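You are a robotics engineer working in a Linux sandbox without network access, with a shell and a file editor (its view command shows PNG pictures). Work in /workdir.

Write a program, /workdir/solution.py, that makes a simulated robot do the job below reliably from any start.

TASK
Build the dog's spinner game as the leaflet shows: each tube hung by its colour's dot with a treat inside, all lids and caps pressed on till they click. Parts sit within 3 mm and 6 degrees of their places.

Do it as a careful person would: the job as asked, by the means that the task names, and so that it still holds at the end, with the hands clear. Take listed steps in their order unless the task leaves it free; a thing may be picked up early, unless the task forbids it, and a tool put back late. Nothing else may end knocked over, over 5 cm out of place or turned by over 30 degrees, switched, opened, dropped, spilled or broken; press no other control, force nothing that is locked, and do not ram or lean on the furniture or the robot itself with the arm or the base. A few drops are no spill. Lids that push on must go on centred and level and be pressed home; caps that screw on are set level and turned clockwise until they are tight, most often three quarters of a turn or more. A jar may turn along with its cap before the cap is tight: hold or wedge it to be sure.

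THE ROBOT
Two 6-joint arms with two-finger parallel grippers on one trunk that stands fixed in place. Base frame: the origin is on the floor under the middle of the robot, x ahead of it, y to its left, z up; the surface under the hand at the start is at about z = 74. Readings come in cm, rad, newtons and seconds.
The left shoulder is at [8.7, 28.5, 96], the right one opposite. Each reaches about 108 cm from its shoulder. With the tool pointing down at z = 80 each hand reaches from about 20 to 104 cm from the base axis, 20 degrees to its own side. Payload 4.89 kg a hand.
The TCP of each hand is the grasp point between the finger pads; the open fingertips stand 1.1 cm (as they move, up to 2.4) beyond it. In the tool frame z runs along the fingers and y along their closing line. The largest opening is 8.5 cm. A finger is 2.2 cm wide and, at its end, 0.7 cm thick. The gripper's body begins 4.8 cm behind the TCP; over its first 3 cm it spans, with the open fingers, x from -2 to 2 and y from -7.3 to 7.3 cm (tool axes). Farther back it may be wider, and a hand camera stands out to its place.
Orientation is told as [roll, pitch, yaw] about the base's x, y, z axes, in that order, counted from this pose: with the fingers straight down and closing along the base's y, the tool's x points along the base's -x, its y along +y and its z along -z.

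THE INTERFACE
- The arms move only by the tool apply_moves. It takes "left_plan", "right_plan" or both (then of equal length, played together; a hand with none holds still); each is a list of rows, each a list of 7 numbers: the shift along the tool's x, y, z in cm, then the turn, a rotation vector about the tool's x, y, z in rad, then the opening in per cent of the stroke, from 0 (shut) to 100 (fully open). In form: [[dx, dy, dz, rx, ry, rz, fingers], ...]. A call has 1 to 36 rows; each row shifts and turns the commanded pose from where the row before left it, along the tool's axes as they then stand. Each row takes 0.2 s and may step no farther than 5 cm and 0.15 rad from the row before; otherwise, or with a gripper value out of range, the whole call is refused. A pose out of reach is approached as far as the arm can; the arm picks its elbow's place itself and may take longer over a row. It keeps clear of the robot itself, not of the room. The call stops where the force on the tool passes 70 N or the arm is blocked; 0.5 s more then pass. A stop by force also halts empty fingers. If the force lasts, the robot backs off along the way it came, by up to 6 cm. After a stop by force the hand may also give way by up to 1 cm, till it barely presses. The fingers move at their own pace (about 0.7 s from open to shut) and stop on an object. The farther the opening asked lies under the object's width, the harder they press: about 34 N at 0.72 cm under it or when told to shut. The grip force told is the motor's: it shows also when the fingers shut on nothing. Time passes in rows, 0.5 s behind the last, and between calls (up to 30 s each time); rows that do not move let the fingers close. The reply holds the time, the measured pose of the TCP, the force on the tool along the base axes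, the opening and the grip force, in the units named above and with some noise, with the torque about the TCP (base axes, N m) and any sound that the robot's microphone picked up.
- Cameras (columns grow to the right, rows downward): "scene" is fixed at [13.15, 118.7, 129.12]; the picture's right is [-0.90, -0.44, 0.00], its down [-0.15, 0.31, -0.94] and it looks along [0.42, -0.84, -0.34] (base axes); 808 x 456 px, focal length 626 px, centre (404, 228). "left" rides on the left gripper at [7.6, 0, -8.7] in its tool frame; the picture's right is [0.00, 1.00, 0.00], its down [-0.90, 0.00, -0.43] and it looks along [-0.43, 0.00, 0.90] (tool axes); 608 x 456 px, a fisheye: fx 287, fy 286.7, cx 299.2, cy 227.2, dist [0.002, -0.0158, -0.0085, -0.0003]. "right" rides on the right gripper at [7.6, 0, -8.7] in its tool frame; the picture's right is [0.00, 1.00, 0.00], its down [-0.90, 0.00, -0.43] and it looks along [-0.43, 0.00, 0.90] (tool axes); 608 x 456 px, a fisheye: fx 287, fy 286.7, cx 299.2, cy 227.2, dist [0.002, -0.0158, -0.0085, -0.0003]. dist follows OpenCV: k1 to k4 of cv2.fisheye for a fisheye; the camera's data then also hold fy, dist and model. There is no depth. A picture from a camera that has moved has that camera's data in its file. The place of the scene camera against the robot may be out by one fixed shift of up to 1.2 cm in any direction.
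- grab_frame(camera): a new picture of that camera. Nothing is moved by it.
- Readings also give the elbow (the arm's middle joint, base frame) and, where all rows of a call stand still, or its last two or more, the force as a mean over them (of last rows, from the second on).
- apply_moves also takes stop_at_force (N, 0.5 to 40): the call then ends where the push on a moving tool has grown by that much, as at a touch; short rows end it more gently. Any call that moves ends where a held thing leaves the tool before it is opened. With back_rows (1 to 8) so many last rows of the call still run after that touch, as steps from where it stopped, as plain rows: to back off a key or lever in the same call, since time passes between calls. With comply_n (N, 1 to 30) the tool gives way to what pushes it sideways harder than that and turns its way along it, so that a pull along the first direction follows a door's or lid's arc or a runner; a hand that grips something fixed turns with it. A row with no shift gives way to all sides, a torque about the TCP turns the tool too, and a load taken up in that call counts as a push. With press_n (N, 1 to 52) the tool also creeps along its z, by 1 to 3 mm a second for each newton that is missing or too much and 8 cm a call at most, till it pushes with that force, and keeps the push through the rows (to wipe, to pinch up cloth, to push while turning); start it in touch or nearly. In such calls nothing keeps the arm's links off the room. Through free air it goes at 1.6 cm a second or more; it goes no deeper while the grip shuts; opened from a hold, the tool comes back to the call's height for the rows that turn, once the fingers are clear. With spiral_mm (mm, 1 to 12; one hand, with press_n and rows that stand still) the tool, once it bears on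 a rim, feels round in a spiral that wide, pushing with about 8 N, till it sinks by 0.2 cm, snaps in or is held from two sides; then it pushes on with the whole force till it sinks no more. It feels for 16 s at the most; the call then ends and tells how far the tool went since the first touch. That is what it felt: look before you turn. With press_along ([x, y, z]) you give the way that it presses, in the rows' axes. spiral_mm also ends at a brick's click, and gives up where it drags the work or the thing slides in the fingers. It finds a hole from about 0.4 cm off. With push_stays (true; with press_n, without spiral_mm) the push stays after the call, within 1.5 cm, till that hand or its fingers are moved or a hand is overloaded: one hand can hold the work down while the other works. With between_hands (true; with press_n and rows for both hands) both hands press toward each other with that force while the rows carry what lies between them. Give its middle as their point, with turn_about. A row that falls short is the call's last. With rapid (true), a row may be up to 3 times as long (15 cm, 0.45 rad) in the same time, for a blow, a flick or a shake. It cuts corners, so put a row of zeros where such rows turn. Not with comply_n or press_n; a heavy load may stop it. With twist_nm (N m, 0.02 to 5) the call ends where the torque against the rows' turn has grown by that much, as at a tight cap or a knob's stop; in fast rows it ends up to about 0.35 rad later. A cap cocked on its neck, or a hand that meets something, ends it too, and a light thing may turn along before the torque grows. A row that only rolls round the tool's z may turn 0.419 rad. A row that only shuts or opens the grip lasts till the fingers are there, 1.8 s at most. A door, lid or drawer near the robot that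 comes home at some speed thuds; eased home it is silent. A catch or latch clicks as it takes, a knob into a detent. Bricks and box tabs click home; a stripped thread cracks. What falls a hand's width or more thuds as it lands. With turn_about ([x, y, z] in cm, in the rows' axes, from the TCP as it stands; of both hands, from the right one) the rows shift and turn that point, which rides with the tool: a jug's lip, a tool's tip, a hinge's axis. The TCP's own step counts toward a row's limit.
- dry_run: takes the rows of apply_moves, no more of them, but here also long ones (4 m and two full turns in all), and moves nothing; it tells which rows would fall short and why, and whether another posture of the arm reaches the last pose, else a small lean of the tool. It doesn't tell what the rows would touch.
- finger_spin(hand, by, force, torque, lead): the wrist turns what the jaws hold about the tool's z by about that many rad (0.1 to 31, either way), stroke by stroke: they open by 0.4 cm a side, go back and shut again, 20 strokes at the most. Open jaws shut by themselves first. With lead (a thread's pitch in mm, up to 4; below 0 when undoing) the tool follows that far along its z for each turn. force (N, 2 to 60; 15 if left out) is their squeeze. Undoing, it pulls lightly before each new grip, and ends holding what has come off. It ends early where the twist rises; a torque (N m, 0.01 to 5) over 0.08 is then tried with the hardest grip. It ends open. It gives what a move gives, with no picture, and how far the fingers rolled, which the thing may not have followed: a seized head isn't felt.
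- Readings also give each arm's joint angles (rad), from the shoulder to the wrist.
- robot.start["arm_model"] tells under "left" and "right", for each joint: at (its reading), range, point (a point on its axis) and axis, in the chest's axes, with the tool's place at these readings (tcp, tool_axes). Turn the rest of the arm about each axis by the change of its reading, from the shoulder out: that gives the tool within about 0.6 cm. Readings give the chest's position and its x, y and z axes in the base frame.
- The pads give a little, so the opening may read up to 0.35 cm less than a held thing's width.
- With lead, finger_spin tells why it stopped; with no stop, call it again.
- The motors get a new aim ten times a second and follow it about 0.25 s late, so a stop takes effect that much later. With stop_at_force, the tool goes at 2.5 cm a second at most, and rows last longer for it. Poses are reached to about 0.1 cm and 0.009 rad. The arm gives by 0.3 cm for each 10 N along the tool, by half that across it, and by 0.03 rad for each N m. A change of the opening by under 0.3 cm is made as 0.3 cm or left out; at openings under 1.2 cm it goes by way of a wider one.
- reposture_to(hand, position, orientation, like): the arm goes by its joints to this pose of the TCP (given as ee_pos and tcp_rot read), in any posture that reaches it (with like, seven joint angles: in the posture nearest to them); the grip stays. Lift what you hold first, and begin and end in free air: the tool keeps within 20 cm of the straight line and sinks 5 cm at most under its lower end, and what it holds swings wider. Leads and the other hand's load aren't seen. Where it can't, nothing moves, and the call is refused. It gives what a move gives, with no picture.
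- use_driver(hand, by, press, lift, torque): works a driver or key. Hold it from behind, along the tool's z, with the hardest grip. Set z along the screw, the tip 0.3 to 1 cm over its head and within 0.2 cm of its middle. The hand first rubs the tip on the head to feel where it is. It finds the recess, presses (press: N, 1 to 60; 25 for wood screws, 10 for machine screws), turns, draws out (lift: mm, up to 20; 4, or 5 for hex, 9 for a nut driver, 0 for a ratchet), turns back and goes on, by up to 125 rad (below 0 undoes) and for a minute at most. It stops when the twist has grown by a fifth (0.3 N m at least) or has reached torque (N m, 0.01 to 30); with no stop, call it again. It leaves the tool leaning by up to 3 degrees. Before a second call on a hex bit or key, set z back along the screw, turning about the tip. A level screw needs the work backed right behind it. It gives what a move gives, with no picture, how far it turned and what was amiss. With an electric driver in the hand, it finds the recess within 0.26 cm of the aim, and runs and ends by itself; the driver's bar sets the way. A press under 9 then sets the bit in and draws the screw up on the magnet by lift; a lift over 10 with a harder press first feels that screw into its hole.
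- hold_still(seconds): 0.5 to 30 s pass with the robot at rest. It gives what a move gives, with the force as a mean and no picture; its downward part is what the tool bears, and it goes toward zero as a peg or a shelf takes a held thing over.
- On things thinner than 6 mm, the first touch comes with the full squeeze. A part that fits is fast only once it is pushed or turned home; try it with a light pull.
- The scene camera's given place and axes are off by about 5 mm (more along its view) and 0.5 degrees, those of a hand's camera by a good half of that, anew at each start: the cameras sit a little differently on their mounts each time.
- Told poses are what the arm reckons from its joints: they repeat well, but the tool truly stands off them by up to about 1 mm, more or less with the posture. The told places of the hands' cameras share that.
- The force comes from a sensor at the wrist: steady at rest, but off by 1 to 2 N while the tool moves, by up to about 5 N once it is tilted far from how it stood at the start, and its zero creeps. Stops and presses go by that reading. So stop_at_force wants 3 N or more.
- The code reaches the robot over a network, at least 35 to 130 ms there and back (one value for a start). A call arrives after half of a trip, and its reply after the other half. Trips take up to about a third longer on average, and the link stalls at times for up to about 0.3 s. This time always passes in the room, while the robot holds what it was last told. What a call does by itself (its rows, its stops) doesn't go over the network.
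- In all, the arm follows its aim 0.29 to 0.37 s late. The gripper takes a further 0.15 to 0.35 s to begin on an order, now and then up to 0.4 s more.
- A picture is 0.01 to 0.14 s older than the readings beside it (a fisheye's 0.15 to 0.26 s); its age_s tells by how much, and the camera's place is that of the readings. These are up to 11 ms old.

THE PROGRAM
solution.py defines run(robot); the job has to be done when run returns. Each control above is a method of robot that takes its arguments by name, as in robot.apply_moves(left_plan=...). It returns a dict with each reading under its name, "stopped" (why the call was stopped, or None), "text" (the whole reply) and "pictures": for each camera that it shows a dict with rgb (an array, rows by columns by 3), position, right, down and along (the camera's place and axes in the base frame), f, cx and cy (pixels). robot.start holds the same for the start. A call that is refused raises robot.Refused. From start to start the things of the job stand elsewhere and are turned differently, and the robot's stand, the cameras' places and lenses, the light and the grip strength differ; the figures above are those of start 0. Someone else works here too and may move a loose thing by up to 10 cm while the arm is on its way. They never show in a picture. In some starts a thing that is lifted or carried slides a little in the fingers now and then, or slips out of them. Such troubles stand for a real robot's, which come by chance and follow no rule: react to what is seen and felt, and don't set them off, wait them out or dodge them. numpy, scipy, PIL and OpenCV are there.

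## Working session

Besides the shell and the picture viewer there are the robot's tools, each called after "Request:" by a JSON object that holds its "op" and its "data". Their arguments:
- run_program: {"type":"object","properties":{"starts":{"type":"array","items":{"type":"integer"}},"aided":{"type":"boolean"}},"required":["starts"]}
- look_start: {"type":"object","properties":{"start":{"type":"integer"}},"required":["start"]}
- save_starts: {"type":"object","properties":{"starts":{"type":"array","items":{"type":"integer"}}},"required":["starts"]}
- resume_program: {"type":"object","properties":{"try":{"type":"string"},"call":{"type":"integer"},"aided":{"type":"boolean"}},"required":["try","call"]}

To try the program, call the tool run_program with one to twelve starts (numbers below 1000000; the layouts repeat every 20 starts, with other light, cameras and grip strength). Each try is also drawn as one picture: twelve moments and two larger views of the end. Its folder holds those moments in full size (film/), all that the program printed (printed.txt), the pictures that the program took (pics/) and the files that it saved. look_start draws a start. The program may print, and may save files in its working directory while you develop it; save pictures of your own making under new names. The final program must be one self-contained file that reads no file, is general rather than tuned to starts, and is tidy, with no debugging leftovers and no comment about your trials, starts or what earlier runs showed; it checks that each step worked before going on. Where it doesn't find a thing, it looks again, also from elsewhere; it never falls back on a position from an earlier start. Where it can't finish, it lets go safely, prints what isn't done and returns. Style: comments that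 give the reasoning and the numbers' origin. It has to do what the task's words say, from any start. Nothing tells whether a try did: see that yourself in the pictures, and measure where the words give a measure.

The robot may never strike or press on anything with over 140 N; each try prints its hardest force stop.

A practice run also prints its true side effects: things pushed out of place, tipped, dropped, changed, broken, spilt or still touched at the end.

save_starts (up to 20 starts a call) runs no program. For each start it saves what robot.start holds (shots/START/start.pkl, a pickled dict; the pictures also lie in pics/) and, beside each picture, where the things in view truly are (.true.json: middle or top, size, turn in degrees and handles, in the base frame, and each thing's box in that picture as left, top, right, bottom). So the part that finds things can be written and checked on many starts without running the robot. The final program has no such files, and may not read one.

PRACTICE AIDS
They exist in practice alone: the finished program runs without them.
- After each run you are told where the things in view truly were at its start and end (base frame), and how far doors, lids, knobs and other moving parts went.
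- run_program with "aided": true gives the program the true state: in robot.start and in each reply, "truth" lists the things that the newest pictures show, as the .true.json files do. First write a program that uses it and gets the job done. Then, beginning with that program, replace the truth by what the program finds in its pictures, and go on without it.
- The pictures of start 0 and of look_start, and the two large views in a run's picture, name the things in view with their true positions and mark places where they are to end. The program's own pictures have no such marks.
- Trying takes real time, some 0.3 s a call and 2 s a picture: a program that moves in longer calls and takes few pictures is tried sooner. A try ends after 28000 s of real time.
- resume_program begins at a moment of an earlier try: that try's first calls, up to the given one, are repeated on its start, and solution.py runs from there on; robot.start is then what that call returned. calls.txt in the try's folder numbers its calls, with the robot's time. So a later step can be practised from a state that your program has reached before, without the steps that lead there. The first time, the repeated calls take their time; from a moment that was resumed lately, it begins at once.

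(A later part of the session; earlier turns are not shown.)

```bash
cd /workdir && cat src/c_finding.py src/d_arm.py
```

```text
# ---------------------------------------------------------------------------- finding things

UNSEEN, GREY, WHITE, BROWN, RED, YELLOW, BLUE, GREEN, OTHER, EDGES = range(10)
CELL = 0.4
# The part of the room that the arms can reach with the hand pointing down.
XS, YS = np.arange(28, 108, CELL), np.arange(-72, 64, CELL)


def tints(rgb):
    """ln(red / green) and ln(blue / green): unlike brightness, these hardly change with shade."""
    logs = np.log(np.maximum(rgb, 0) + 6.0)
    return logs[..., [0, 2]] - logs[..., [1]]


def table_tint(views, table):
    """One camera's colour cast: the commonest tint in front of the robot is the grey table's."""
    points = grid(np.arange(45, 86), np.arange(-40, 31), [table])
    found = np.vstack([tints(view.colours(view.project(points)[None])[0][view.shows(points, ())]) for view in views])
    counts, u, v = np.histogram2d(*found.T, bins=120, range=[(-0.6, 0.6)] * 2)
    i, j = np.unravel_index(ndimage.gaussian_filter(counts, 3).argmax(), counts.shape)
    return np.array([u[i], v[j]]) + 0.005


def filled(view, outlines):
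    """The pixels within closed outlines. Their points must lie close: the lens bends straight lines."""
    mask = np.zeros(view.rgb.shape[:2], np.uint8)
    for uv in view.project(outlines).round().astype(np.int32):
        cv2.fillPoly(mask, [uv], 1)
    return mask > 0


def silhouette(view, placed_solids):
    faces = np.vstack([carry(T, solid.corners[solid.hull.simplices]) for solid, T in placed_solids])
    return filled(view, np.linspace(faces, np.roll(faces, -1, 1), 10, axis=2).reshape(-1, 30, 3))


@functools.lru_cache(maxsize=64)
def colour_classes(view):
    """Each pixel's class. The limits lie midway between the tints measured on the things."""
    rgb = cv2.GaussianBlur(view.rgb.astype(np.float32), (0, 0), 0.7)
    u, v = np.moveaxis(tints(rgb) - view.arm.cast, -1, 0)
    u = np.where(rgb[..., 0] > 248, np.maximum(u, 0.06), u)  # a clipped channel reads too low
    v = np.where(rgb[..., 2] > 248, np.maximum(v, 0), v)
    green = np.ascontiguousarray(view.rgb[..., 1])
    neutral = (abs(u) < 0.1) & (abs(v) < 0.14)
    bright = rgb[..., 1] > 1.17 * cv2.medianBlur(green, 81)  # against the table around it
    classes = np.select(
        [u > 0.62, (v < -0.68) & (u > -0.2), (u < -0.15) & (v > 0.15), (u < -0.25) & (v < -0.15),
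         neutral & bright, neutral, (u > 0.05) & (v < -0.12)],
        [RED, YELLOW, BLUE, GREEN, WHITE, GREY, BROWN], OTHER).astype(np.uint8)
    classes[silhouette(view, [(solid, view.tool) for solid in view.fingers])] = UNSEEN
    pixels = grid(*map(np.arange, classes.shape))[:, ::-1]
    classes[~view.framed(pixels).reshape(classes.shape)] = UNSEEN
    return classes


@functools.lru_cache(maxsize=64)
def edge_picture(view):
    slope = ndimage.gaussian_gradient_magnitude(view.rgb[..., 0].astype(np.float32), 1.2)
    return (slope / EDGE_FLOOR).clip(0, 1.5) / 1.5


def sample(image, uv):
    uv = np.asarray(uv, np.float32)
    return cv2.remap(image, uv[..., 0], uv[..., 1], cv2.INTER_NEAREST)


def shifted(layer, offset):
    """The map whose value at each cell is the layer's at that cell plus the offset."""
    M = np.array([[1, 0, -offset[1] / CELL], [0, 1, -offset[0] / CELL]])
    return cv2.warpAffine(layer, M, layer.shape[::-1])


# Points that lie within each part, where every picture must show its colour, and points just
# beside it, which many pictures see past. A lid's sides are as dark as the table; its top counts.
PROBES = {
    'board': (grid(np.linspace(-15, 15, 9), (-6, 3.5, 6), [2.5]),
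              np.vstack([grid(np.linspace(-15, 15, 9), (-8.5, 8.5), [2.5]), grid((-17.5, 17.5), (-5, 0, 5), [2.5])])),
    'post': (grid((-0.6, 0.6), (-1.7, 1.7), (1, 4, 7, 10.5)),
             np.vstack([grid((-1.7, 1.7), (-1.5, 1.5), (1, 7, 10.5)), grid([0], (-2.9, 2.9), (1, 7, 10.5))])),
    'tube': (np.vstack([lathe((1.6, 1), (1.6, 4), (1.6, 8.5), count=6), grid((-2.6, -2.3, 2.3, 2.6), [0], [6])]),
             np.vstack([lathe((3, 1), (3, 8.5), count=6), grid([0], (-2.6, 2.6), [6])])),
    'treat': (np.vstack([circle(0.6, 1, 6), [[0, 0, 1]]]), circle(1.9, 1, 8)),
    'lid': (circle(1.8, 1.5, 12), np.vstack([circle(3.3, 1.5, 8), circle(0.4, 1.5, 4)])),
    'cap': (grid((-0.8, 0.8), (-2, 0, 2), (0.5, 1.5)),
            np.vstack([grid((-2, 2), (-1.8, 0, 1.8), [1.5]), grid((-0.6, 0.6), (-3.2, 3.2), [1.5])])),
}


def is_round(kind, T):
    """Whether a part in this pose looks the same when it is turned about the upright."""
    return kind == 'treat' or kind == 'lid' and abs(T[2, 2]) > 0.9


def within(kind, T):
    """The points that show the colour of a part in this pose. Of a fallen lid only what faces up is bright."""
    if kind != 'lid' or T[2, 2] > 0.9:
        return carry(T, PROBES[kind][0])
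    skirt = carry(T, lathe((2.33, 0.05), (2.33, 0.7), (2.33, 1.35), count=24))
    return skirt[skirt[:, 2] > skirt[:, 2].max() - 0.5]


def beside(kind, rest):
    """The points just beside a part that rests so: round a fallen one, a ring level with its upper side."""
    if rest[2, 2] > 0.99:
        return carry(rest, PROBES[kind][1])
    axis, across = rest[:3, 2], unit(np.cross(UP, rest[:3, 2]))
    frame = pose(carry(rest, SHAPES[kind].centre))
    frame[:3, :3] = np.column_stack([axis, across, np.cross(axis, across)])
    x, y, z = carry(inverse(frame) @ rest, SHAPES[kind].corners).max(0)
    ring = carry(frame, rectangle(x + 0.9, y + 0.9, z))
    return np.vstack([along(ring[k - 1], ring[k], 3) for k in range(4)])


def hollowness(kind, T, views):
    """By what share the middle of a flat-lying lid or cap is darker than its rim: it is shaded if the open side is up."""
    rim = circle(2.32, 0, 24) if kind == 'lid' else grid((-1.12, 1.12), np.linspace(-2, 2, 9), [0])
    face = T @ pose((0, 0, SHAPES[kind].high[2] * (T[2, 2] > 0)))
    middle, rim = (np.array([np.median(view.colours(view.project(carry(face, points))[None])[..., 1]) for view in views])
                   for points in (rim * (0.75 if kind == 'lid' else 0.5), rim))
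    return 1 - np.median(middle / rim)


def turned_to_pins(T, views, others):
    """The tube's pose, turned about its axis to where its hubs and pins show best."""
    def score(turn):
        tried = T @ level((0, 0, 0), turn)
        strengths = [0.0]
        for view in views:
            in_camera = inverse(view.camera()) @ tried
            uv, normals, points = visible_outline(SHAPES['tube'], in_camera, view, others)
            stubs = abs(points[:, 0]) > 2.2
            if stubs.any():
                strengths.extend(edge_strength(view, uv[stubs], normals[stubs], 0.5).max(1))
        return np.mean(np.sqrt(strengths))

    return T @ level((0, 0, 0), max(np.arange(-90, 90, 5) * DEG, key=score))


def covered(things, margin):
    """The cells that lie under these shapes or within the margin of them."""
    cells = grid(XS, YS)
    mask = np.zeros(len(cells), bool)
    for shape, T in things:
        outline = ConvexHull(carry(T, shape.corners)[:, :2]).equations
        near = np.linalg.norm(cells - T[:2, 3], axis=1) < 2 * shape.radius + margin
        mask[near] |= (cells[near] @ outline[:, :2].T + outline[:, 2]).max(1) < margin
    return mask.reshape(len(XS), len(YS))


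class Survey:
    """Pictures from all over the table, merged into level maps of what colour is where."""

    def __init__(self, views, table):
        self.views, self.table = views, table
        self.classes = {view: colour_classes(view) for view in views}
        self.layers, self.edge_maps = {}, {}

    def discounting(self, wooden):
        """The same survey, but blind to the brown of the known wooden things, the table's rim and the floor."""
        grey = ndimage.binary_erosion(self.table_top(), iterations=round(2.4 / CELL), border_value=1)
        j, i = cv2.findContours(grey.astype(np.uint8), cv2.RETR_EXTERNAL, cv2.CHAIN_APPROX_NONE)[0][0][:, 0].T
        outline, survey = np.column_stack([XS[i], YS[j], 0 * i + self.table]), Survey(self.views, self.table)
        for view, classes in self.classes.items():
            known = silhouette(view, [(solid, T) for shape, T in wooden for solid in shape.solids])
            known = ndimage.binary_dilation(known, iterations=3) | ~filled(view, outline[None])
            survey.classes[view] = np.where(known & (classes == BROWN), UNSEEN, classes)
        return survey

    def cell_pixels(self, view, height):
        return view.project(grid(XS, YS, [self.table + height])).reshape(len(XS), len(YS), 2)

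    def share(self, colour, height):
        """For each cell at this height, the share of the pictures that show the colour there."""
        height = round(height * 2) / 2
        if height not in self.layers:
            self.layers[height] = np.array([sample(self.classes[view], self.cell_pixels(view, height))
                                            for view in self.views])
        layer = self.layers[height]
        return ((layer == colour).sum(0) / ((layer != UNSEEN).sum(0) + 0.3)).astype(np.float32)

    def edges(self, height):
        """For each cell at this height, how plain an edge the pictures show there, from 0 to 1."""
        height = round(height * 2) / 2
        if height not in self.edge_maps:
            total = seen = 0.3
            for view in self.views:
                uv = self.cell_pixels(view, height)
                shown = sample(colour_classes(view), uv) != UNSEEN
                total, seen = total + sample(edge_picture(view), uv) * shown, seen + shown
            self.edge_maps[height] = ((total - 0.3) / seen).astype(np.float32)
        return self.edge_maps[height]

    def table_top(self):
        """The cells of the table: the hull of the grey patches over 100 cm2, and a 2 cm wooden rim."""
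        patches, _ = ndimage.label(ndimage.binary_opening(self.share(GREY, 0) > 0.5, iterations=2))
        cells = np.argwhere((patches > 0) & (np.bincount(patches.ravel())[patches] * CELL ** 2 > 100))
        top = np.zeros(patches.shape, np.uint8)
        cv2.fillConvexPoly(top, cv2.convexHull(cells[:, ::-1].astype(np.int32)), 1)
        return ndimage.binary_dilation(top, iterations=round(2 / CELL))

    def clutter(self):
        """Cells where hardly a picture shows the table or its rim: something stands there."""
        bare = self.share(GREY, 0) + self.share(BROWN, 0)
        return ndimage.binary_opening(bare < 0.15) & self.table_top()

    def candidates(self, kind, colour, rest, area, count):
        """The scores and poses at which a part likeliest lies in the area, in the way that `rest` gives.
        With EDGES for its colour, it is sought by its outline as seen from above."""
        if not area.any():
            return []
        if colour == EDGES:
            outline = carry(rest, SHAPES[kind].outline(carry(inverse(rest), 100 * UP))[0])
            groups, chart = [(outline[::1 + len(outline) // 50], 1)], self.edges
        else:
            groups, chart = [(within(kind, rest), 1), (beside(kind, rest), -0.8)], functools.partial(self.share, colour)
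        weighted = [(p, weight / len(points)) for points, weight in groups for p in points]
        charts = {z: chart(z) for z in {p[2] for p, _ in weighted}}
        yaws = np.arange(0, 1 if is_round(kind, rest) else 180, 5 if kind == 'board' or colour == EDGES else 10) * DEG
        if 0.1 < rest[2, 2] < 0.99:
            yaws = np.concatenate([yaws, yaws + np.pi])
        scores = np.array([sum(weight * shifted(charts[p[2]], carry(level((0, 0, 0), yaw), p))
                               for p, weight in weighted) for yaw in yaws])
        best = scores.max(0) * area
        peaks = np.argwhere((best == ndimage.maximum_filter(best, 7)) & (best > 0.15))
        peaks = sorted(peaks, key=lambda cell: -best[tuple(cell)])[:count]
        return [(best[i, j], level((XS[i], YS[j], self.table), yaws[scores[:, i, j].argmax()]) @ rest) for i, j in peaks]

    def likeliest(self, kind, colour, places, count):
        """The poses of the best candidates of all places, which are pairs of a rest and an area."""
        found = [entry for rest, area in places for entry in self.candidates(kind, colour, rest, area, count)]
        return [T for _, T in sorted(found, key=lambda entry: -entry[0])[:count + len(places) // 3]]

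    def nearest_views(self, kind, T, others):
        """The four nearest pictures that show most of a part in this pose."""
        points = within(kind, T)
        views = [view for view in self.views if view.shows(points, others).mean() > 0.6]
        return sorted(views, key=lambda view: np.linalg.norm(view.camera()[:3, 3] - points.mean(0)))[:4]

    def judge(self, kind, colour, T, others):
        """Fits a candidate to its nearest pictures. Gives its pose and a grade from 0 to 1."""
        shape, views = SHAPES[kind], self.nearest_views(kind, T, others)
        if not views:
            return T, 0.0

        def refit(T, spread):
            return fit(shape, T, views, spread, others, about=level(carry(T, shape.centre), 0))

        T, support = refit(T, (0.6, 0.6, 0, 0, 0, 0 if is_round(kind, T) else 0.4 / shape.radius + 0.05))
        if kind == 'tube' and support > 0.4:
            T, support = refit(turned_to_pins(T, views, others), (0.3, 0.3, 0, 0, 0, 0.05))
        if abs(T[2, 2]) < 0.99 and support > 0.15:  # what has fallen may lie askew on something
            for scale in (1, 0.5):
                askew, better = refit(T, scale * np.array([0.6, 0.6, 0.8, 0.2, 0.2, 0.1]))
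                if better > support + 0.06:
                    T, support = askew, better
        points = within(kind, T)
        seen = np.concatenate([sample(self.classes[view], view.project(points)[None])[0][view.shows(points, others)]
                               for view in views] + [[OTHER]])
        return T, np.nan_to_num(support) * np.mean(seen == colour)

    def is_wrong_way_up(self, kind, T, others):
        """A lid's or a cap's outline fits either way up; only its shading tells."""
        views = self.nearest_views(kind, T, others)[:3]
        return kind in ('lid', 'cap') and abs(T[2, 2]) > 0.9 and views and (hollowness(kind, T, views) > 0.23) != (T[2, 2] < 0)

    def search(self, kind, colour, poses, others, either_way_up):
        """Judges the candidates. Gives the poses and grades of those that lie apart, the best first."""
        shape, found = SHAPES[kind], []
        if either_way_up and kind != 'treat':  # the colours don't tell its ends apart
            poses = poses + [end_for_end(kind, T) for T in poses]
        for T, grade in sorted((self.judge(kind, colour, T, others) for T in poses), key=lambda entry: -entry[1]):
            if either_way_up and self.is_wrong_way_up(kind, T, others):
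                continue
            points = np.vstack([within(kind, T), carry(T, shape.centre)])
            if all(Solid(carry(U, shape.corners)).distance(points).min() > 0.2 for U, _ in found):
                found.append((T, grade))
        return found

    def wall(self, board):
        """The x of the card stands' foot: a long step from grey to white behind the board."""
        layers = []
        for view in self.views:
            uv = self.cell_pixels(view, 0)
            neutral = np.isin(sample(self.classes[view], uv), (GREY, WHITE))
            shade = np.where(neutral, np.log(view.colours(uv)[..., 1].clip(1)), np.nan)
            layers.append((shade[3:] - shade[:-3]).clip(-0.3, 0.3)[:, abs(YS - board[1, 3]) < 40])
        layers = np.array(layers)
        step = (np.nansum(layers, 0) / np.isfinite(layers).sum(0).clip(1)).mean(1) * (XS[3:] > board[0, 3] + 7)
        return XS[step.argmax() + 1] if step.max() > 0.05 else XS[-1]


# ---------------------------------------------------------------------------- the arms


class Setback(Exception):
    """A step did not work or something is not where it was. The table is looked over anew."""


class Arm:
    """One arm. The robot's rows are relative, so this keeps track of the pose that it aims at."""

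    def __init__(self, robot, name):
        self.robot, self.name = robot, name
        self.side = 1 if name == 'left' else -1
        self.readings = robot.start
        self.aim = self.measured()
        self.asked = self.opening()
        self.heard = ''
        self.offsets = []  # for each picture, how the camera's told place stood to the told TCP
        self.mount = np.zeros(6)  # how the camera stands off its told pose
        self.cast = None  # the camera's colour cast
        self.load = self.load_pose = None  # the part in the fingers, and its pose in the tool's axes
        self.taken_from = self.taken_width = None  # the load's pose and the opening when it was taken
        self.base = np.array(robot.start['arm_model'][name]['point'][0]) + robot.start['chest position']

    def measured(self):
        T = pose(self.readings[self.name + '_ee_pos'])
        T[:3, :3] = Rotation.from_euler('xyz', self.readings[self.name + '_tcp_rot']).as_matrix() @ DOWN
        return T

    def opening(self):
        return self.readings[self.name + '_opening']

    def squeeze(self):
        return self.readings[self.name + '_grip_force']

    def force(self):
        return np.array(self.readings.get(self.name + '_mean force', self.readings[self.name + '_ft_force']))

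    def look(self):
        return View(self.robot.grab_frame(camera=self.name)['pictures'][self.name], self)

    def take(self, part):
        self.taken_from, self.taken_width = part.pose, self.opening()
        self.load, self.load_pose = part, inverse(self.measured()) @ part.squared(self.measured())

    def holds(self):
        return self.taken_width > 1 and abs(self.opening() - self.taken_width) < 0.3 and self.squeeze() > 0.5

    def carried(self):
        """Points on the load, in the tool's axes."""
        return carry(self.load_pose, self.load.shape.corners) if self.load else np.zeros((0, 3))

    def tool_for(self, goal):
        """The tool's pose that brings the load to the goal, with the closing line level."""
        T = levelled(goal @ inverse(self.load_pose))
        end = (0, 0, PIN_Z if self.load.kind == 'tube' else 0)  # the end that has to go in
        return pose(carry(goal, end) - carry(T @ self.load_pose, end)) @ T

    def release(self):
        """Opens the fingers just clear of the load, and gives that part."""
        part, self.load = self.load, None
        part.pose = self.measured() @ self.load_pose
        self.move(opening=self.taken_width + 2 * RELEASE_GAP)
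        return part

    # The lengths below are those of robot.start['arm_model']: the wrist's centre lies 24.2 behind
    # the TCP, 13.3 beside the arm's plane and 10 beyond the forearm; the two long links make 81.7.

    def bearing(self, T):
        """The direction of the arm's plane, and the wrist's centre as seen from the shoulder."""
        wrist = T[:3, 3] - 24.2 * T[:3, 2] - self.base
        aside = np.arcsin(min(1, 13.3 / np.hypot(*wrist[:2])))
        return np.arctan2(wrist[1], wrist[0]) + self.side * aside, wrist

    def wrist_joints(self, T):
        """The centres of the wrist's three housings, from the hand back to the forearm."""
        bearing, wrist = self.bearing(T)
        normal = heading(bearing + np.pi / 2)
        middle = wrist - 10 * unit(np.cross(T[:3, 2], normal))
        return self.base + [wrist, middle, middle - (wrist @ normal) * normal]

    def slack(self, T):
        """By how many cm the arm could stretch or fold farther in this pose; below 0 if it can't take it."""
        wrist, middle, forearm = self.wrist_joints(T)
        if angle_between(T[:3, 0], unit(middle - wrist)) > 163 * DEG:  # the last joint ends at 175
            return -1.0
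        stretch = np.linalg.norm(forearm - self.base)
        return min(80.5 - stretch, stretch - 16.5)  # folded to 15, the two links meet

    def body(self, T, *openings):
        """Points on the hand, at these openings, and on the wrist."""
        hand = carry(T, np.vstack([hand_points(round(opening, 1)) for opening in openings]))
        return np.vstack([hand, *(self.wrist_joints(T)[:, None] + HOUSING)])

    def between(self, start, goal, step):
        """Poses along a straight line. The hand turns the way round that its last joint allows."""
        ends = []
        for T in (start, goal):
            (yaw, *tilts), bearing = Rotation.from_matrix(T[:3, :3] @ DOWN).as_euler('ZXY'), self.bearing(T)[0]
            ends.append(np.array([*T[:3, 3], bearing + wrap(yaw - bearing), *tilts]))
        change = ends[1] - ends[0]
        count = int(np.ceil(max(np.linalg.norm(change[:3]) / step, np.linalg.norm(change[3:]) / 0.12, 1)))
        inner = [ends[0] + change * k / count for k in range(1, count)]
        return [pose(p[:3], Rotation.from_euler('ZXY', p[3:]).as_rotvec()) @ tool_pose((0, 0, 0), 0) for p in inner] + [goal]

    def move(self, *goals, opening=None, step=4.0, touch=None):
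        """Goes through the poses. Gives why it stopped early, or None.

        With touch, it goes slowly and stops where the push on the tool has grown by that much.
        """
        if opening is not None:
            self.asked = float(np.clip(opening, 0, STROKE))
        poses = [self.aim]
        for goal in goals:
            poses += self.between(poses[-1], goal, step)
        poses += [poses[-1]] * 2  # the arm follows 0.35 s late; two still rows let it arrive
        options = {'stop_at_force': touch} if touch else {}
        self.heard = ''
        for first in range(0, len(poses) - 1, 36):
            stretch = poses[first:first + 37]
            steps = [inverse(a) @ b for a, b in zip(stretch, stretch[1:])]
            rows = [np.round([*T[:3, 3], *Rotation.from_matrix(T[:3, :3]).as_rotvec(), 100 * self.asked / STROKE], 6)
                    .tolist() for T in steps]
            self.readings = self.robot.apply_moves(**{self.name + '_plan': rows}, **options)
            self.heard += str(self.readings.get('heard') or '')
            self.aim = stretch[-1]
            stopped = self.readings['stopped']
            if stopped:
                self.aim = self.measured()
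                if 'left the tool' in stopped and not self.load:  # the empty fingers only came off something
                    return self.move(*goals[-1:], step=step, touch=touch)
                return stopped
            if 'out of reach' in self.readings['text'] and np.linalg.norm((self.measured() - self.aim)[:3, 3]) > 0.5:
                self.aim = self.measured()
                raise Setback(f'a pose is out of the {self.name} arm\'s reach')
        return None

    def feel_in(self):
        """Feels round in a spiral, pressing straight down, until the load sinks into its seat."""
        still = [0.0] * 6 + [100 * self.asked / STROKE]
        self.readings = self.robot.apply_moves(**{self.name + '_plan': [still] * 2}, press_n=10, spiral_mm=5,
                                               press_along=(-self.aim[2, :3]).round(6).tolist())
        self.heard = str(self.readings.get('heard') or '')
        self.aim = self.measured()

    def go(self, *goals, **how):
        """A move through free air that has to arrive."""
        stopped = self.move(*goals, **how)
        miss = inverse(self.aim) @ self.measured()
        # Poses are reached to 1 mm and 0.009 rad; beyond that it is the tracked aim that is off.
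        if np.linalg.norm(miss[:3, 3]) > 0.15 or Rotation.from_matrix(miss[:3, :3]).magnitude() > 0.012:
            self.aim = self.measured()
        if stopped or np.linalg.norm(miss[:3, 3]) > 1.5:
            raise Setback(f'the {self.name} arm did not arrive: {stopped}')


# ---------------------------------------------------------------------------- free space

FINE = 0.2
MARGINS = (0.2, 0.4, 0.8, 1.4, 2.2)
STAND_HEIGHT, STAND_SLOPE = 27.0, 5.3  # the steeper card stand's top is 5 cm behind its foot
CLUTTER_HEIGHT = 2.5  # the other kits' pieces on the table are about 2 cm high
HOUSING = lathe((2, -5.7), (4.2, -4.2), (6, 0), count=16)  # the lower half of a ball round a wrist joint


@functools.lru_cache(maxsize=None)
def hand_points(opening):
    """Points on the fingers, the gripper, its camera and the wrist, in the tool's axes."""
    behind = [box((3, 9.6), (-2.2, 2.2), (-7.2, -12.5)), lathe((4.5, -14), (5.5, -29), count=12)]
    points = []
    for k, corners in enumerate(hand_solids(opening) + behind):
        faces = corners[ConvexHull(corners).simplices]
        points += [corners] + [along(face[i - 1], face[i], 0.5 if k < 2 else 1.5) for face in faces for i in range(3)]
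    return np.unique(np.vstack(points).round(2), axis=0)


class Room:
    """A map of how high things stand. What is clear of it at one height is clear straight above."""

    def __init__(self, things, clutter, wall, table):
        self.table = table
        size = (round(len(YS) * CELL / FINE), round(len(XS) * CELL / FINE))
        heights = CLUTTER_HEIGHT * cv2.resize(clutter.astype(np.float32), size)
        x = XS[0] + FINE * np.arange(size[1])
        heights = np.maximum(heights, ((x - wall + 0.5) * STAND_SLOPE).clip(0, STAND_HEIGHT)[:, None]).astype(np.float32)
        for solid, T in [(solid, T) for shape, T in things for solid in shape.solids]:
            corners, planes = carry(T, solid.corners), solid.planes @ inverse(T)
            footprint = np.zeros(heights.shape, np.uint8)
            outline = cv2.convexHull(np.column_stack(self.cells(corners, heights.shape)[::-1]).astype(np.int32))
            i, j = np.nonzero(cv2.fillConvexPoly(footprint, outline, 1))
            roof = planes[planes[:, 2] > 0.3]
            tops = -(np.outer(x[i], roof[:, 0]) + np.outer(YS[0] + FINE * j, roof[:, 1]) + roof[:, 3]) / roof[:, 2]
            heights[i, j] = np.maximum(heights[i, j], tops.min(1, initial=corners[:, 2].max()) - table)
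        disks = [cv2.getStructuringElement(cv2.MORPH_ELLIPSE, (2 * round(m / FINE) + 1,) * 2) for m in MARGINS]
        self.heights = np.array([cv2.dilate(heights, disk) for disk in disks])

    @staticmethod
    def cells(points, shape):
        cells = np.rint((points[:, :2] - [XS[0], YS[0]]) / FINE).astype(int)
        return cells[:, 0].clip(0, shape[0] - 1), cells[:, 1].clip(0, shape[1] - 1)

    def gaps(self, points):
        """How high the points stand over what lies within each of the MARGINS around them."""
        i, j = self.cells(points, self.heights.shape[1:])
        return (points[:, 2] - self.table - self.heights[:, i, j]).min(1)

    def clearance(self, points):
        """How many of the MARGINS the points keep from everything; 0 if they touch."""
        return int((self.gaps(points) > 0.15).sum())
```

```bash
cd /workdir && cat src/e_plan.py src/f_scene.py
```

```text
# ---------------------------------------------------------------------------- parts and grips

STAGES = ('post', 'tube', 'treat', 'lid', 'cap')  # the leaflet's order
COUNTS = {'post': 4, 'tube': 3, 'treat': 3, 'lid': 3, 'cap': 4}
COLOURS = {'post': BROWN, 'treat': BROWN, 'lid': WHITE, 'cap': GREEN}
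# Where a part is gripped: the height of that point on its axis, and how far behind the fingertips it lies.
GRIPS = {'post': (9.1, 1.9), 'tube': (7.4, 1.9), 'treat': (1.1, 0.7), 'lid': (0.85, 0.55), 'cap': (0.85, 0.55)}
LYING_TUBE_GRIP = (8.3, 0.55)  # here the fingers close along the pins, so they keep above the hubs
LOWER_GRIPS = (7.2, 3.6, 1.0)
LEANS = np.array([0, 10, -10, 18, -18, 26, -26, 35]) * DEG
# A quarter turn begins at one of these leans and ends at the other side's. Beyond 45 degrees
# one way the camera comes down on the table, and beyond 55 the other way the wrist does.
TURNING_LEANS = np.array([-55, -50, -45, -35, 40, 45]) * DEG
GAPS = (1.0, 0.45)  # between each finger and the part, on the way down: the usual and a tight one
CRAMPED = (np.inf, 6, 3, 1, 0.3, 0)  # the cost of a pose by how many MARGINS it keeps


@dataclass(eq=False)
class Part:
    kind: str
    colour: int
    pose: np.ndarray
    place: int = None  # its number along the board once it is fitted
    clicked: bool = False

    @property
    def shape(self):
        return SHAPES[self.kind]

    @property
    def upright(self):
        return self.kind == 'treat' or self.pose[2, 2] > 0.97

    @property
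    def round(self):
        return is_round(self.kind, self.pose)

    def middle(self):
        return carry(self.pose, self.shape.centre)

    def holds(self):
        """The points at which it can be gripped, each with how far behind the fingertips it lies. The
        first is the usual one; the others serve to draw a fallen part out of a corner."""
        height, depth = LYING_TUBE_GRIP if self.kind == 'tube' and not self.upright else GRIPS[self.kind]
        others = LOWER_GRIPS if self.kind in ('post', 'tube') and not self.upright else ()
        return [(carry(self.pose, (0, 0, z)), depth) for z in (height, *others)]

    def closing_lines(self):
        """The level directions along which the fingers can close on it, with its width there."""
        size = self.shape.high - self.shape.low
        if self.round:
            lines = [(heading(a), size[1]) for a in np.arange(0, 180, 15) * DEG]
        elif self.kind in ('post', 'cap'):
            lines = [(self.pose[:3, k], size[k]) for k in (0, 1) if abs(self.pose[2, k]) < 0.6]
        elif self.upright:  # on the flats that are clear of the pins: on its corners a tube can roll in the jaws
            lines = [(heading(yaw_of(self.pose[:3, 1]) + flat * FACET), 4.1) for flat in (0.5, -0.5, 1.5, -1.5)]
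        else:
            lines = [(np.cross(self.pose[:3, 2], UP), size[1])]
        return [(sign * heading(yaw_of(line)), width) for line, width in lines for sign in (1, -1)]

    def squared(self, T):
        """Its pose once the tool at T has closed on it: the pads turn a post's or a cap's faces flat to them."""
        if self.kind not in ('post', 'cap'):
            return self.pose
        closing = T[:3, 1]
        face = max((sign * self.pose[:3, k] for k in (0, 1) for sign in (1, -1)), key=closing.dot)
        about = carry(self.pose, carry(inverse(self.pose) @ T, (0, 0, 1)) * UP)  # on its axis, between the pads
        return pose(about, unit(np.cross(face, closing)) * angle_between(face, closing)) @ pose(-about) @ self.pose

    def rest_nearest(self, T):
        """The way of resting, over the origin, that takes the least turn from the pose T."""
        up = T[2, :3]  # the upright in the part's own axes
        if self.kind in ('tube', 'lid') and abs(up[2]) < 0.7:
            wanted = unit(up * [1, 1, 0])
        else:
            wanted = np.sign(up) * (abs(up) == abs(up).max())
        turned = T @ pose(turn=unit(np.cross(wanted, up)) * angle_between(wanted, up))
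        return resting(self.kind, Rotation.from_matrix(turned[:3, :3]).as_rotvec())


@dataclass
class Grip:
    """One way to take a part."""
    arm: Arm
    part: Part
    tool: np.ndarray
    width: float
    opening: float
    cost: float

    def in_hand(self):
        return inverse(self.tool) @ self.part.squared(self.tool)


@dataclass
class Plan:
    """A grip, and the poses to which it takes the part and the tool: at a place on the board or on the table."""
    grip: Grip
    goal: np.ndarray
    tool: np.ndarray
    cost: float
    place: int = None


def lift_for_tips(T, width):
    """How much higher the tool must stand for its fingertips to keep 2.5 mm off the plane z = 0."""
    return max(0, 0.25 - carry(T, box((-1.1, 1.1), [0], [fingertip(width)]))[:, 2].min())


def gripping_pose(hold, closing, width, lean, room):
    """The tool's pose with the pads on a grip point, as deep as what lies under the fingertips allows
    while they still reach that point."""
    point, depth = hold
    T = tool_pose(point, yaw_of(closing) - np.pi / 2, lean) @ pose((0, 0, depth - fingertip(width)))
    reach = width / 2 + GAPS[-1] + 0.75
    tips = carry(T, grid((-1.1, 0, 1.1), (-reach, -width / 2, width / 2, reach), [fingertip(width)]))
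    lift = 0.25 - room.gaps(tips)[0]
    return raised(T, np.clip(lift, 0, point[2] - tips[:, 2].min()))


def turned_to_closing(goal, in_hand, closing):
    """The goal of a round part, turned about the upright so that the fingers close along `closing`."""
    return spun(goal, yaw_of(closing) - yaw_of((goal @ inverse(in_hand))[:3, 1]), goal[:3, 3])


# ---------------------------------------------------------------------------- what is where

TABLE = 74.0  # as the task gives it; the cameras measure it anew on the board
FOUND = 0.5  # the share of its outline that a part must show where it is thought to be
CLEAR, LIKELY, DOUBTFUL = 0.6, 0.42, 0.2  # grades in the survey's pictures, which are taken from farther off


class Scene:
    """The board, the parts and what else stands on the table, as last seen."""

    def __init__(self):
        self.table = TABLE
        self.board = None
        self.dots = None  # the colours of the three places for tubes
        self.parts = []
        self.top = self.clutter = np.zeros((len(XS), len(YS)), bool)
        self.wall = XS[-1]

    def things(self, *but):
        """The shapes and poses of the board and all parts but these."""
        things = [(part.shape, part.pose) for part in self.parts if part not in but]
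        return things + ([(SHAPES['board'], self.board)] if self.board is not None and 'board' not in but else [])

    def room(self, *but):
        return Room(self.things(*but), self.clutter, self.wall, self.table)

    def aloft(self, T, carried=()):
        """The pose straight over T in which the hand, and the points that it carries, clear all
        parts, also a post that someone has set down elsewhere."""
        tops = [carry(part.pose, part.shape.corners)[:, 2].max() for part in self.parts if part.place is not None]
        lowest = carry(T, np.vstack([hand_points(4.0), np.reshape(carried, (-1, 3))]))[:, 2].min()
        return raised(T, max(0, max(tops + [self.table + POST_TOP]) + 1.3 - lowest))

    def loose(self, kind=None):
        return [part for part in self.parts if part.place is None and kind in (None, part.kind)]

    def strays(self):
        """The loose parts that have fallen over or lie on something."""
        return [part for part in self.loose() if not part.upright or part.middle()[2] > self.table + part.shape.centre[2] + 1]

    def fitted(self, kind, place):
        return next((part for part in self.parts if part.kind == kind and part.place == place), None)

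    def open_places(self, kind):
        return [place for place in range(COUNTS[kind]) if not self.fitted(kind, place)]

    def stage(self):
        """The kind of part whose turn it is; None when all are fitted."""
        return next((kind for kind in STAGES if self.open_places(kind)), None)

    def mates(self, kind, place):
        """The fitted parts that take this one."""
        if kind == 'tube':
            return [self.fitted('post', place), self.fitted('post', place + 1)]
        return [] if kind == 'post' else [self.fitted('post' if kind == 'cap' else 'tube', place)]

    def home(self, kind, place):
        """The pose in which a part belongs. The slots hold the posts upright, so all follows from the board."""
        hung = SLOT_FLOOR + FORK_FLOOR + PIN_RADIUS - PIN_Z
        height = {'post': SLOT_FLOOR, 'tube': hung, 'treat': hung + 0.3, 'lid': hung + TUBE_TOP - SKIRT,
                  'cap': SLOT_FLOOR + POST_TOP - SKIRT}[kind]
        x = (SLOT_X if kind in ('post', 'cap') else DOT_X)[place]
        return level(carry(self.board, (x, 0, height)), yaw_of(self.board[:3, 0]))

    def mouth(self, place):
        return carry(self.fitted('tube', place).pose, (0, 0, TUBE_TOP))

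    def shift_board(self, T):
        """Takes a new measure of the board; what is fitted to it goes along."""
        for part in self.parts:
            if part.place is not None:
                part.pose = T @ inverse(self.board) @ part.pose
        self.board = T

    def forget(self, part):
        """A part is not where it was thought to be; neither is what was fitted to it."""
        gone = [part] + [other for other in self.parts if other.place is not None and part in self.mates(other.kind, other.place)]
        self.parts = [other for other in self.parts if other not in gone]

    # ---- measuring in close pictures

    def measure(self, part, view, spread, about=None):
        """Fits the part to a new picture. Gives whether it is there."""
        about = level(part.middle(), 0) if about is None else about
        T, support = fit(part.shape, part.pose, [view], spread, self.things(part), about)
        if support > FOUND:
            part.pose = T
        return support > FOUND

    def measure_board(self, view):
        flat = level(self.board[:3, 3], yaw_of(self.board[:3, 0]))
        T, support = fit(SHAPES['board'], flat, [view], (0.4, 0.4, 0.15, 0.004, 0.004, 0.02), self.things('board'))
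        if not support > FOUND:
            raise Setback('the board is not where it was')
        self.shift_board(T)

    def measure_swing(self, tube, view):
        """A hung tube swings on its pins. Gives whether it is there."""
        return self.measure(tube, view, (0.05, 0.05, 0.05, 0.1, 0, 0), tube.pose @ pose((0, 0, PIN_Z)))

    def has_gone(self, part, view):
        """Whether the picture shows the part's place well, and the part is not there."""
        others = self.things(part)
        if view.shows(within(part.kind, part.pose), others).mean() < 0.7:
            return False
        spread = (0.4, 0.4, 0, 0, 0, 0 if part.round else 0.05)
        return fit(part.shape, part.pose, [view], spread, others, level(part.middle(), 0))[1] < 0.35

    # ---- finding things in a survey

    def find_board(self, survey):
        shape, tried = SHAPES['board'], []
        orders = [self.dots] if self.dots else list(itertools.permutations((RED, YELLOW, BLUE)))
        for _, T in survey.candidates('board', BROWN, np.eye(4), survey.table_top(), 2):
            views = sorted(survey.views, key=lambda view: np.linalg.norm(view.camera()[:3, 3] - T[:3, 3]))[:6]
            for half_turn in (0, np.pi):
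                found, support = fit(shape, T @ level((0, 0, 0), half_turn), views, (1, 1, 0.5, 0, 0, 0.05))
                # The outline fits both ways round; the dots lie along one side only.
                dots = carry(found, [(x, DOT_Y, BOARD_TOP) for x in DOT_X])
                seen = np.array([sample(survey.classes[view], view.project(dots)[None])[0] for view in views])
                order = max(orders, key=lambda order: (seen == order).sum())
                tried.append((np.nan_to_num(support) + (seen == order).mean(), found, order))
        if not tried or max(entry[0] for entry in tried) < 0.6:
            raise Setback('the board is not to be seen')
        _, found, self.dots = max(tried, key=lambda entry: entry[0])
        self.shift_board(found)
        self.top, self.wall = survey.table_top(), survey.wall(found)

    def missing(self):
        """The kinds, colours and numbers of the parts not found yet, the tall ones first: they hide the others."""
        wanted = [('tube', colour, 1) for colour in self.dots]
        wanted += [(kind, COLOURS[kind], COUNTS[kind]) for kind in ('post', 'cap', 'lid', 'treat')]
        lacking = [(kind, colour, count - sum((part.kind, part.colour) == (kind, colour) for part in self.parts))
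                   for kind, colour, count in wanted]
        return [entry for entry in lacking if entry[2]]

    def confirm_parts(self, survey):
        """Forgets the loose parts that the survey doesn't show where they were."""
        for part in self.loose():
            part.pose, grade = survey.judge(part.kind, part.colour, part.pose, self.things(part))
            if grade < LIKELY or not part.upright:
                self.forget(part)

    def likely_poses(self, survey, kind, colour, count, fallen):
        """Where a missing part may be: upright on the table or, if it may have fallen, in any way,
        also on the board or against a card stand."""
        board = [(SHAPES['board'], self.board)]
        area = self.top & (XS < self.wall + 4 * fallen)[:, None] & ~covered(self.things('board'), 0.6)
        if not fallen:
            return survey.likeliest(kind, colour, [(RESTS[kind][0], area & ~covered(board, 0))], count)
        on_table = [(rest, area & ~covered(board, -2)) for rest in RESTS[kind]]
        on_board = [(raised(rest, BOARD_TOP), area & covered(board, 0)) for rest in RESTS[kind]]
        if colour != BROWN:
            return survey.likeliest(kind, colour, on_table + on_board, count)
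        # Wood on wood shows only by its edges, and these tell enough only where the part lies level or stands.
        survey = survey.discounting(board + [(part.shape, part.pose) for part in self.parts if part.colour == BROWN])
        level_on_board = [(rest, cells) for rest, cells in on_board if not 0.1 < rest[2, 2] < 0.99]
        return (survey.likeliest(kind, colour, on_table + on_board, count)
                + survey.likeliest(kind, EDGES, level_on_board, count))

    def find_parts(self, survey, fallen, inspected):
        """Looks for the missing parts. One that may have fallen counts only once its place has been
        inspected from nearby. Gives the points that want such a look."""
        hints = []
        for kind, colour, count in self.missing():
            poses = self.likely_poses(survey, kind, colour, count + 2, fallen)
            for T, grade in survey.search(kind, colour, poses, self.things(), fallen)[:count + 3]:
                part = Part(kind, colour, T)
                seen_closely = any(np.linalg.norm((part.middle() - point)[:2]) < 6 for point in inspected)
                if count > 0 and (grade > FOUND and seen_closely if fallen else grade > LIKELY):
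                    self.parts.append(part)
                    count -= 1
                elif count > 0 and grade > DOUBTFUL and not seen_closely:
                    hints.append(part.middle())
                    count -= grade > CLEAR  # then the weaker hints can wait
        self.clutter = survey.clutter() & ~covered(self.things(), 2.5)
        return hints
```

```bash
cd /workdir && cat src/g_planner.py
```

```text
# ---------------------------------------------------------------------------- choosing what to do


def cheapest(plans):
    return min(filter(None, plans), key=lambda plan: plan.cost, default=None)


class Planner:
    """Chooses the next part, the arm and the grip, so that both ends of the way are in reach and free."""

    def __init__(self, scene, arms):
        self.scene, self.arms = scene, arms
        self.failed = []  # grips that came to nothing; others are preferred to those like them

    def strain(self, arm, T, room, *openings, carried=()):
        """The cost of taking this pose from above: infinite if out of reach or in the way of something."""
        slack = min(arm.slack(T), arm.slack(self.scene.aloft(T, carried)))
        if slack < 0.5 or T[1, 3] * arm.side < -28:  # farther across is the other arm's side
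            return np.inf
        return CRAMPED[room.clearance(arm.body(T, *openings))] + 0.4 * max(0, 3 - slack)

    def grip(self, arm, part, T, width, room):
        """The grip with the tool in this pose, or None."""
        yaw, lean = yaw_and_lean(T)
        # An upright hand sees and presses best; one that leans its camera up sees least.
        cost = abs(lean) / (10 * DEG) * (1 if lean > 0 else 1.4) + 0.1 * abs(yaw)
        cost += 1.5 * (part.kind == 'post' and width > 2) + 0.01 * max(0, -T[1, 3] * arm.side)
        cost += 4 * sum(other.arm is arm and np.allclose(other.tool[:, 3], T[:, 3], atol=2)
                        and other.tool[:3, 1] @ T[:3, 1] > 0.9 for other in self.failed)
        turns = (-FACET / 2, FACET / 2) if part.kind == 'lid' and part.upright else (0,)  # to feel for its flats
        grips = []
        for k, gap in enumerate(GAPS):
            strain = max(self.strain(arm, spun(T, turn, part.middle()), room, width, width + 2 * gap,
                                     carried=carry(inverse(T) @ part.pose, part.shape.corners)) for turn in turns)
            if strain < np.inf:
                grips.append(Grip(arm, part, T, width, width + 2 * gap, cost + strain + 3 * k))
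            if strain <= CRAMPED[2]:
                break
        return cheapest(grips)

    def grips(self, part):
        room = self.scene.room(part)
        ways = itertools.product(self.arms, part.holds(), part.closing_lines(), LEANS)
        grips = [self.grip(arm, part, gripping_pose(hold, closing, width, lean, room), width, room)
                 for arm, hold, (closing, width), lean in ways]
        return sorted(filter(None, grips), key=lambda grip: grip.cost)

    def ways_down(self, part, righting=True):
        """Grips, each with a way in which the part can then be set down: as it rests or, if it has
        fallen, a quarter turn about the closing line from that. The cheapest come first.
        With righting, only those that leave it upright or at least more so than it is."""
        if part.upright:
            return [(grip, part.rest_nearest(part.pose)) for grip in self.grips(part)]
        room, found = self.scene.room(part), []
        itself = Room([(part.shape, part.pose)], np.zeros_like(self.scene.top), np.inf, self.scene.table)
        ways = itertools.product(enumerate(part.holds()), part.closing_lines(), np.append(LEANS, TURNING_LEANS))
        for (k, hold), (closing, width), lean in ways:
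            deepest = gripping_pose(hold, closing, width, lean, room)
            held = part.squared(deepest)
            for turn in (0, np.pi / 2, -np.pi / 2):
                rest = part.rest_nearest(pose(turn=turn * closing) @ held)
                there = rest @ inverse(held) @ deepest
                lean_there = yaw_and_lean(there)[1]
                if (righting and rest[2, 2] < min(0.9, part.pose[2, 2] + 0.4)
                        or not min(TURNING_LEANS) - 0.02 < lean_there < max(TURNING_LEANS) + 0.02):
                    continue
                # The fingertips must keep off the table at that end too.
                T = held @ inverse(rest) @ raised(there, lift_for_tips(there, width))
                for grip in filter(None, (self.grip(arm, part, T, width, room) for arm in self.arms)):
                    if itself.clearance(carry(T, hand_points(round(grip.opening, 1)))):
                        # Held low, a part that is stood up would graze the fingers all along as they leave.
                        grip.cost += abs(lean_there) + 2 * k * (rest[2, 2] > 0.9)
                        found.append((grip, rest))
        return sorted(found, key=lambda entry: entry[0].cost)

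    def placing(self, grip, goal, room, place=None):
        """The plan that takes the gripped part to the goal, or None."""
        in_hand = grip.in_hand()
        T = goal @ inverse(in_hand)
        cost = grip.cost + 0.1 * abs(yaw_and_lean(T)[0]) + self.strain(
            grip.arm, T, room, grip.width, grip.width + 2 * RELEASE_GAP, carried=carry(in_hand, grip.part.shape.corners))
        if place is None:
            cost += CRAMPED[room.clearance(carry(raised(goal, 0.3), grip.part.shape.points))]
        return Plan(grip, goal, T, cost, place) if cost < np.inf else None

    def direct_plan(self, kind, place, grips):
        """The cheapest plan that takes one of the grips to the place, or None."""
        scene, best = self.scene, None
        home, room = scene.home(kind, place), scene.room(*scene.mates(kind, place))
        if kind == 'treat':  # it is let go with its middle just over the tube's mouth
            home = level(scene.mouth(place) - 0.15 * UP, 0)
        # A lid that is held from front and back keeps its tube from tipping on the pins under the push.
        lines = [scene.board[:3, k] for k in ((0, 1) if kind in ('post', 'treat') else (1,))]
        for grip in grips:
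            if best and grip.cost >= best.cost:
                break
            if kind == 'tube' and grip.part.colour != scene.dots[place]:
                continue
            in_hand = grip.in_hand()
            if grip.part.round:
                goals = [turned_to_closing(home, in_hand, sign * line) for line in lines for sign in (1, -1)]
            else:
                goals = [home, home @ level((0, 0, 0), np.pi)]
            best = cheapest([best] + [self.placing(grip, goal, room, place) for goal in goals
                                      if max(abs((goal @ inverse(in_hand))[:3, 1] @ line) for line in lines) > 0.9])
        return best

    def free_spots(self, part):
        """Open spots well within the table's top and the arms' reach, the best first."""
        scene = self.scene
        free = scene.top & (XS < scene.wall)[:, None] & ~scene.clutter & ~covered(scene.things(part), 0)
        space, cells = ndimage.distance_transform_edt(free).ravel() * CELL, grid(XS, YS)
        worth = np.minimum(space, 9) - 0.03 * np.linalg.norm(cells - part.pose[:2, 3], axis=1)
        worth[(space < 4.5) | (cells[:, 0] > 84) | (abs(cells[:, 1]) > 50)] = -np.inf
        spots = []
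        while len(spots) < 8 and worth.max() > -np.inf:
            spots.append(cells[worth.argmax()])
            worth[np.linalg.norm(cells - spots[-1], axis=1) < 10] = -np.inf
        return spots

    def table_plans(self, part, options):
        """For each free spot and turn, the cheapest way to set the part down there. options holds
        grips, each with the way in which the part is to rest."""
        room = self.scene.room(part)
        for spot, yaw in itertools.product(self.free_spots(part), np.arange(0, 360, 30) * DEG):
            plan = cheapest(self.placing(grip, level((*spot, self.scene.table), yaw) @ rest, room)
                            for grip, rest in options[:6])
            if plan:
                yield plan

    def onward_cost(self, part):
        """The cost of the part's next step from where it lies: a quarter turn, or the way to its place."""
        if not part.upright:
            return min([grip.cost for grip, _ in self.ways_down(part)] + [np.inf])
        if part.kind != self.scene.stage():
            return 0.0
        grips = self.grips(part)
        plan = cheapest(self.direct_plan(part.kind, place, grips) for place in self.scene.open_places(part.kind))
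        return plan.cost if plan else np.inf

    def detour_plan(self, part):
        """A plan to set the part down where, and turned so that, its next step can be done."""
        was, judged = part.pose, []
        for plan in sorted(self.table_plans(part, self.ways_down(part, righting=False)), key=lambda plan: plan.cost):
            part.pose = plan.goal
            plan.cost += self.onward_cost(part)
            part.pose = was
            judged.append(plan)
            if len(judged) > 8 and cheapest(judged).cost < np.inf:
                break
        return cheapest(plan for plan in judged if plan.cost < np.inf)

    def clearing_plan(self, part):
        """A plan to take the nearest neighbour that can be taken out of a cramped part's way."""
        def distance(T):
            return np.linalg.norm((T - part.pose)[:2, 3])

        for other in sorted(self.scene.loose(), key=lambda other: distance(other.pose)):
            if other is not part and distance(other.pose) < 16:
                plans = self.table_plans(other, self.ways_down(other, righting=False))
                plan = cheapest(plan for plan in plans if distance(plan.goal) > 20)
                if plan:
                    return plan
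        return None

    def next_plan(self):
        scene, kind = self.scene, self.scene.stage()
        for part in scene.strays():  # first, as they may lie in the way
            plan = cheapest([*self.table_plans(part, self.ways_down(part)), self.detour_plan(part)])
            if plan:
                return plan
        ready = [part for part in scene.loose(kind) if part not in scene.strays()]
        grips = sorted((grip for part in ready for grip in self.grips(part)), key=lambda grip: grip.cost)
        plans = list(filter(None, (self.direct_plan(kind, place, grips) for place in scene.open_places(kind))))
        if plans:  # the hardest place goes first, while there is the widest choice of parts for it
            easiest = min(plan.grip.cost for plan in plans)
            return max((plan for plan in plans if plan.grip.cost < easiest + 4), key=lambda plan: plan.cost)
        for make, parts in ((self.detour_plan, ready), (self.clearing_plan, scene.loose(kind))):
            plan = next(filter(None, map(make, parts)), None)
            if plan:
                return plan
        raise Setback(f'no {kind} is seen where it can be taken')
```

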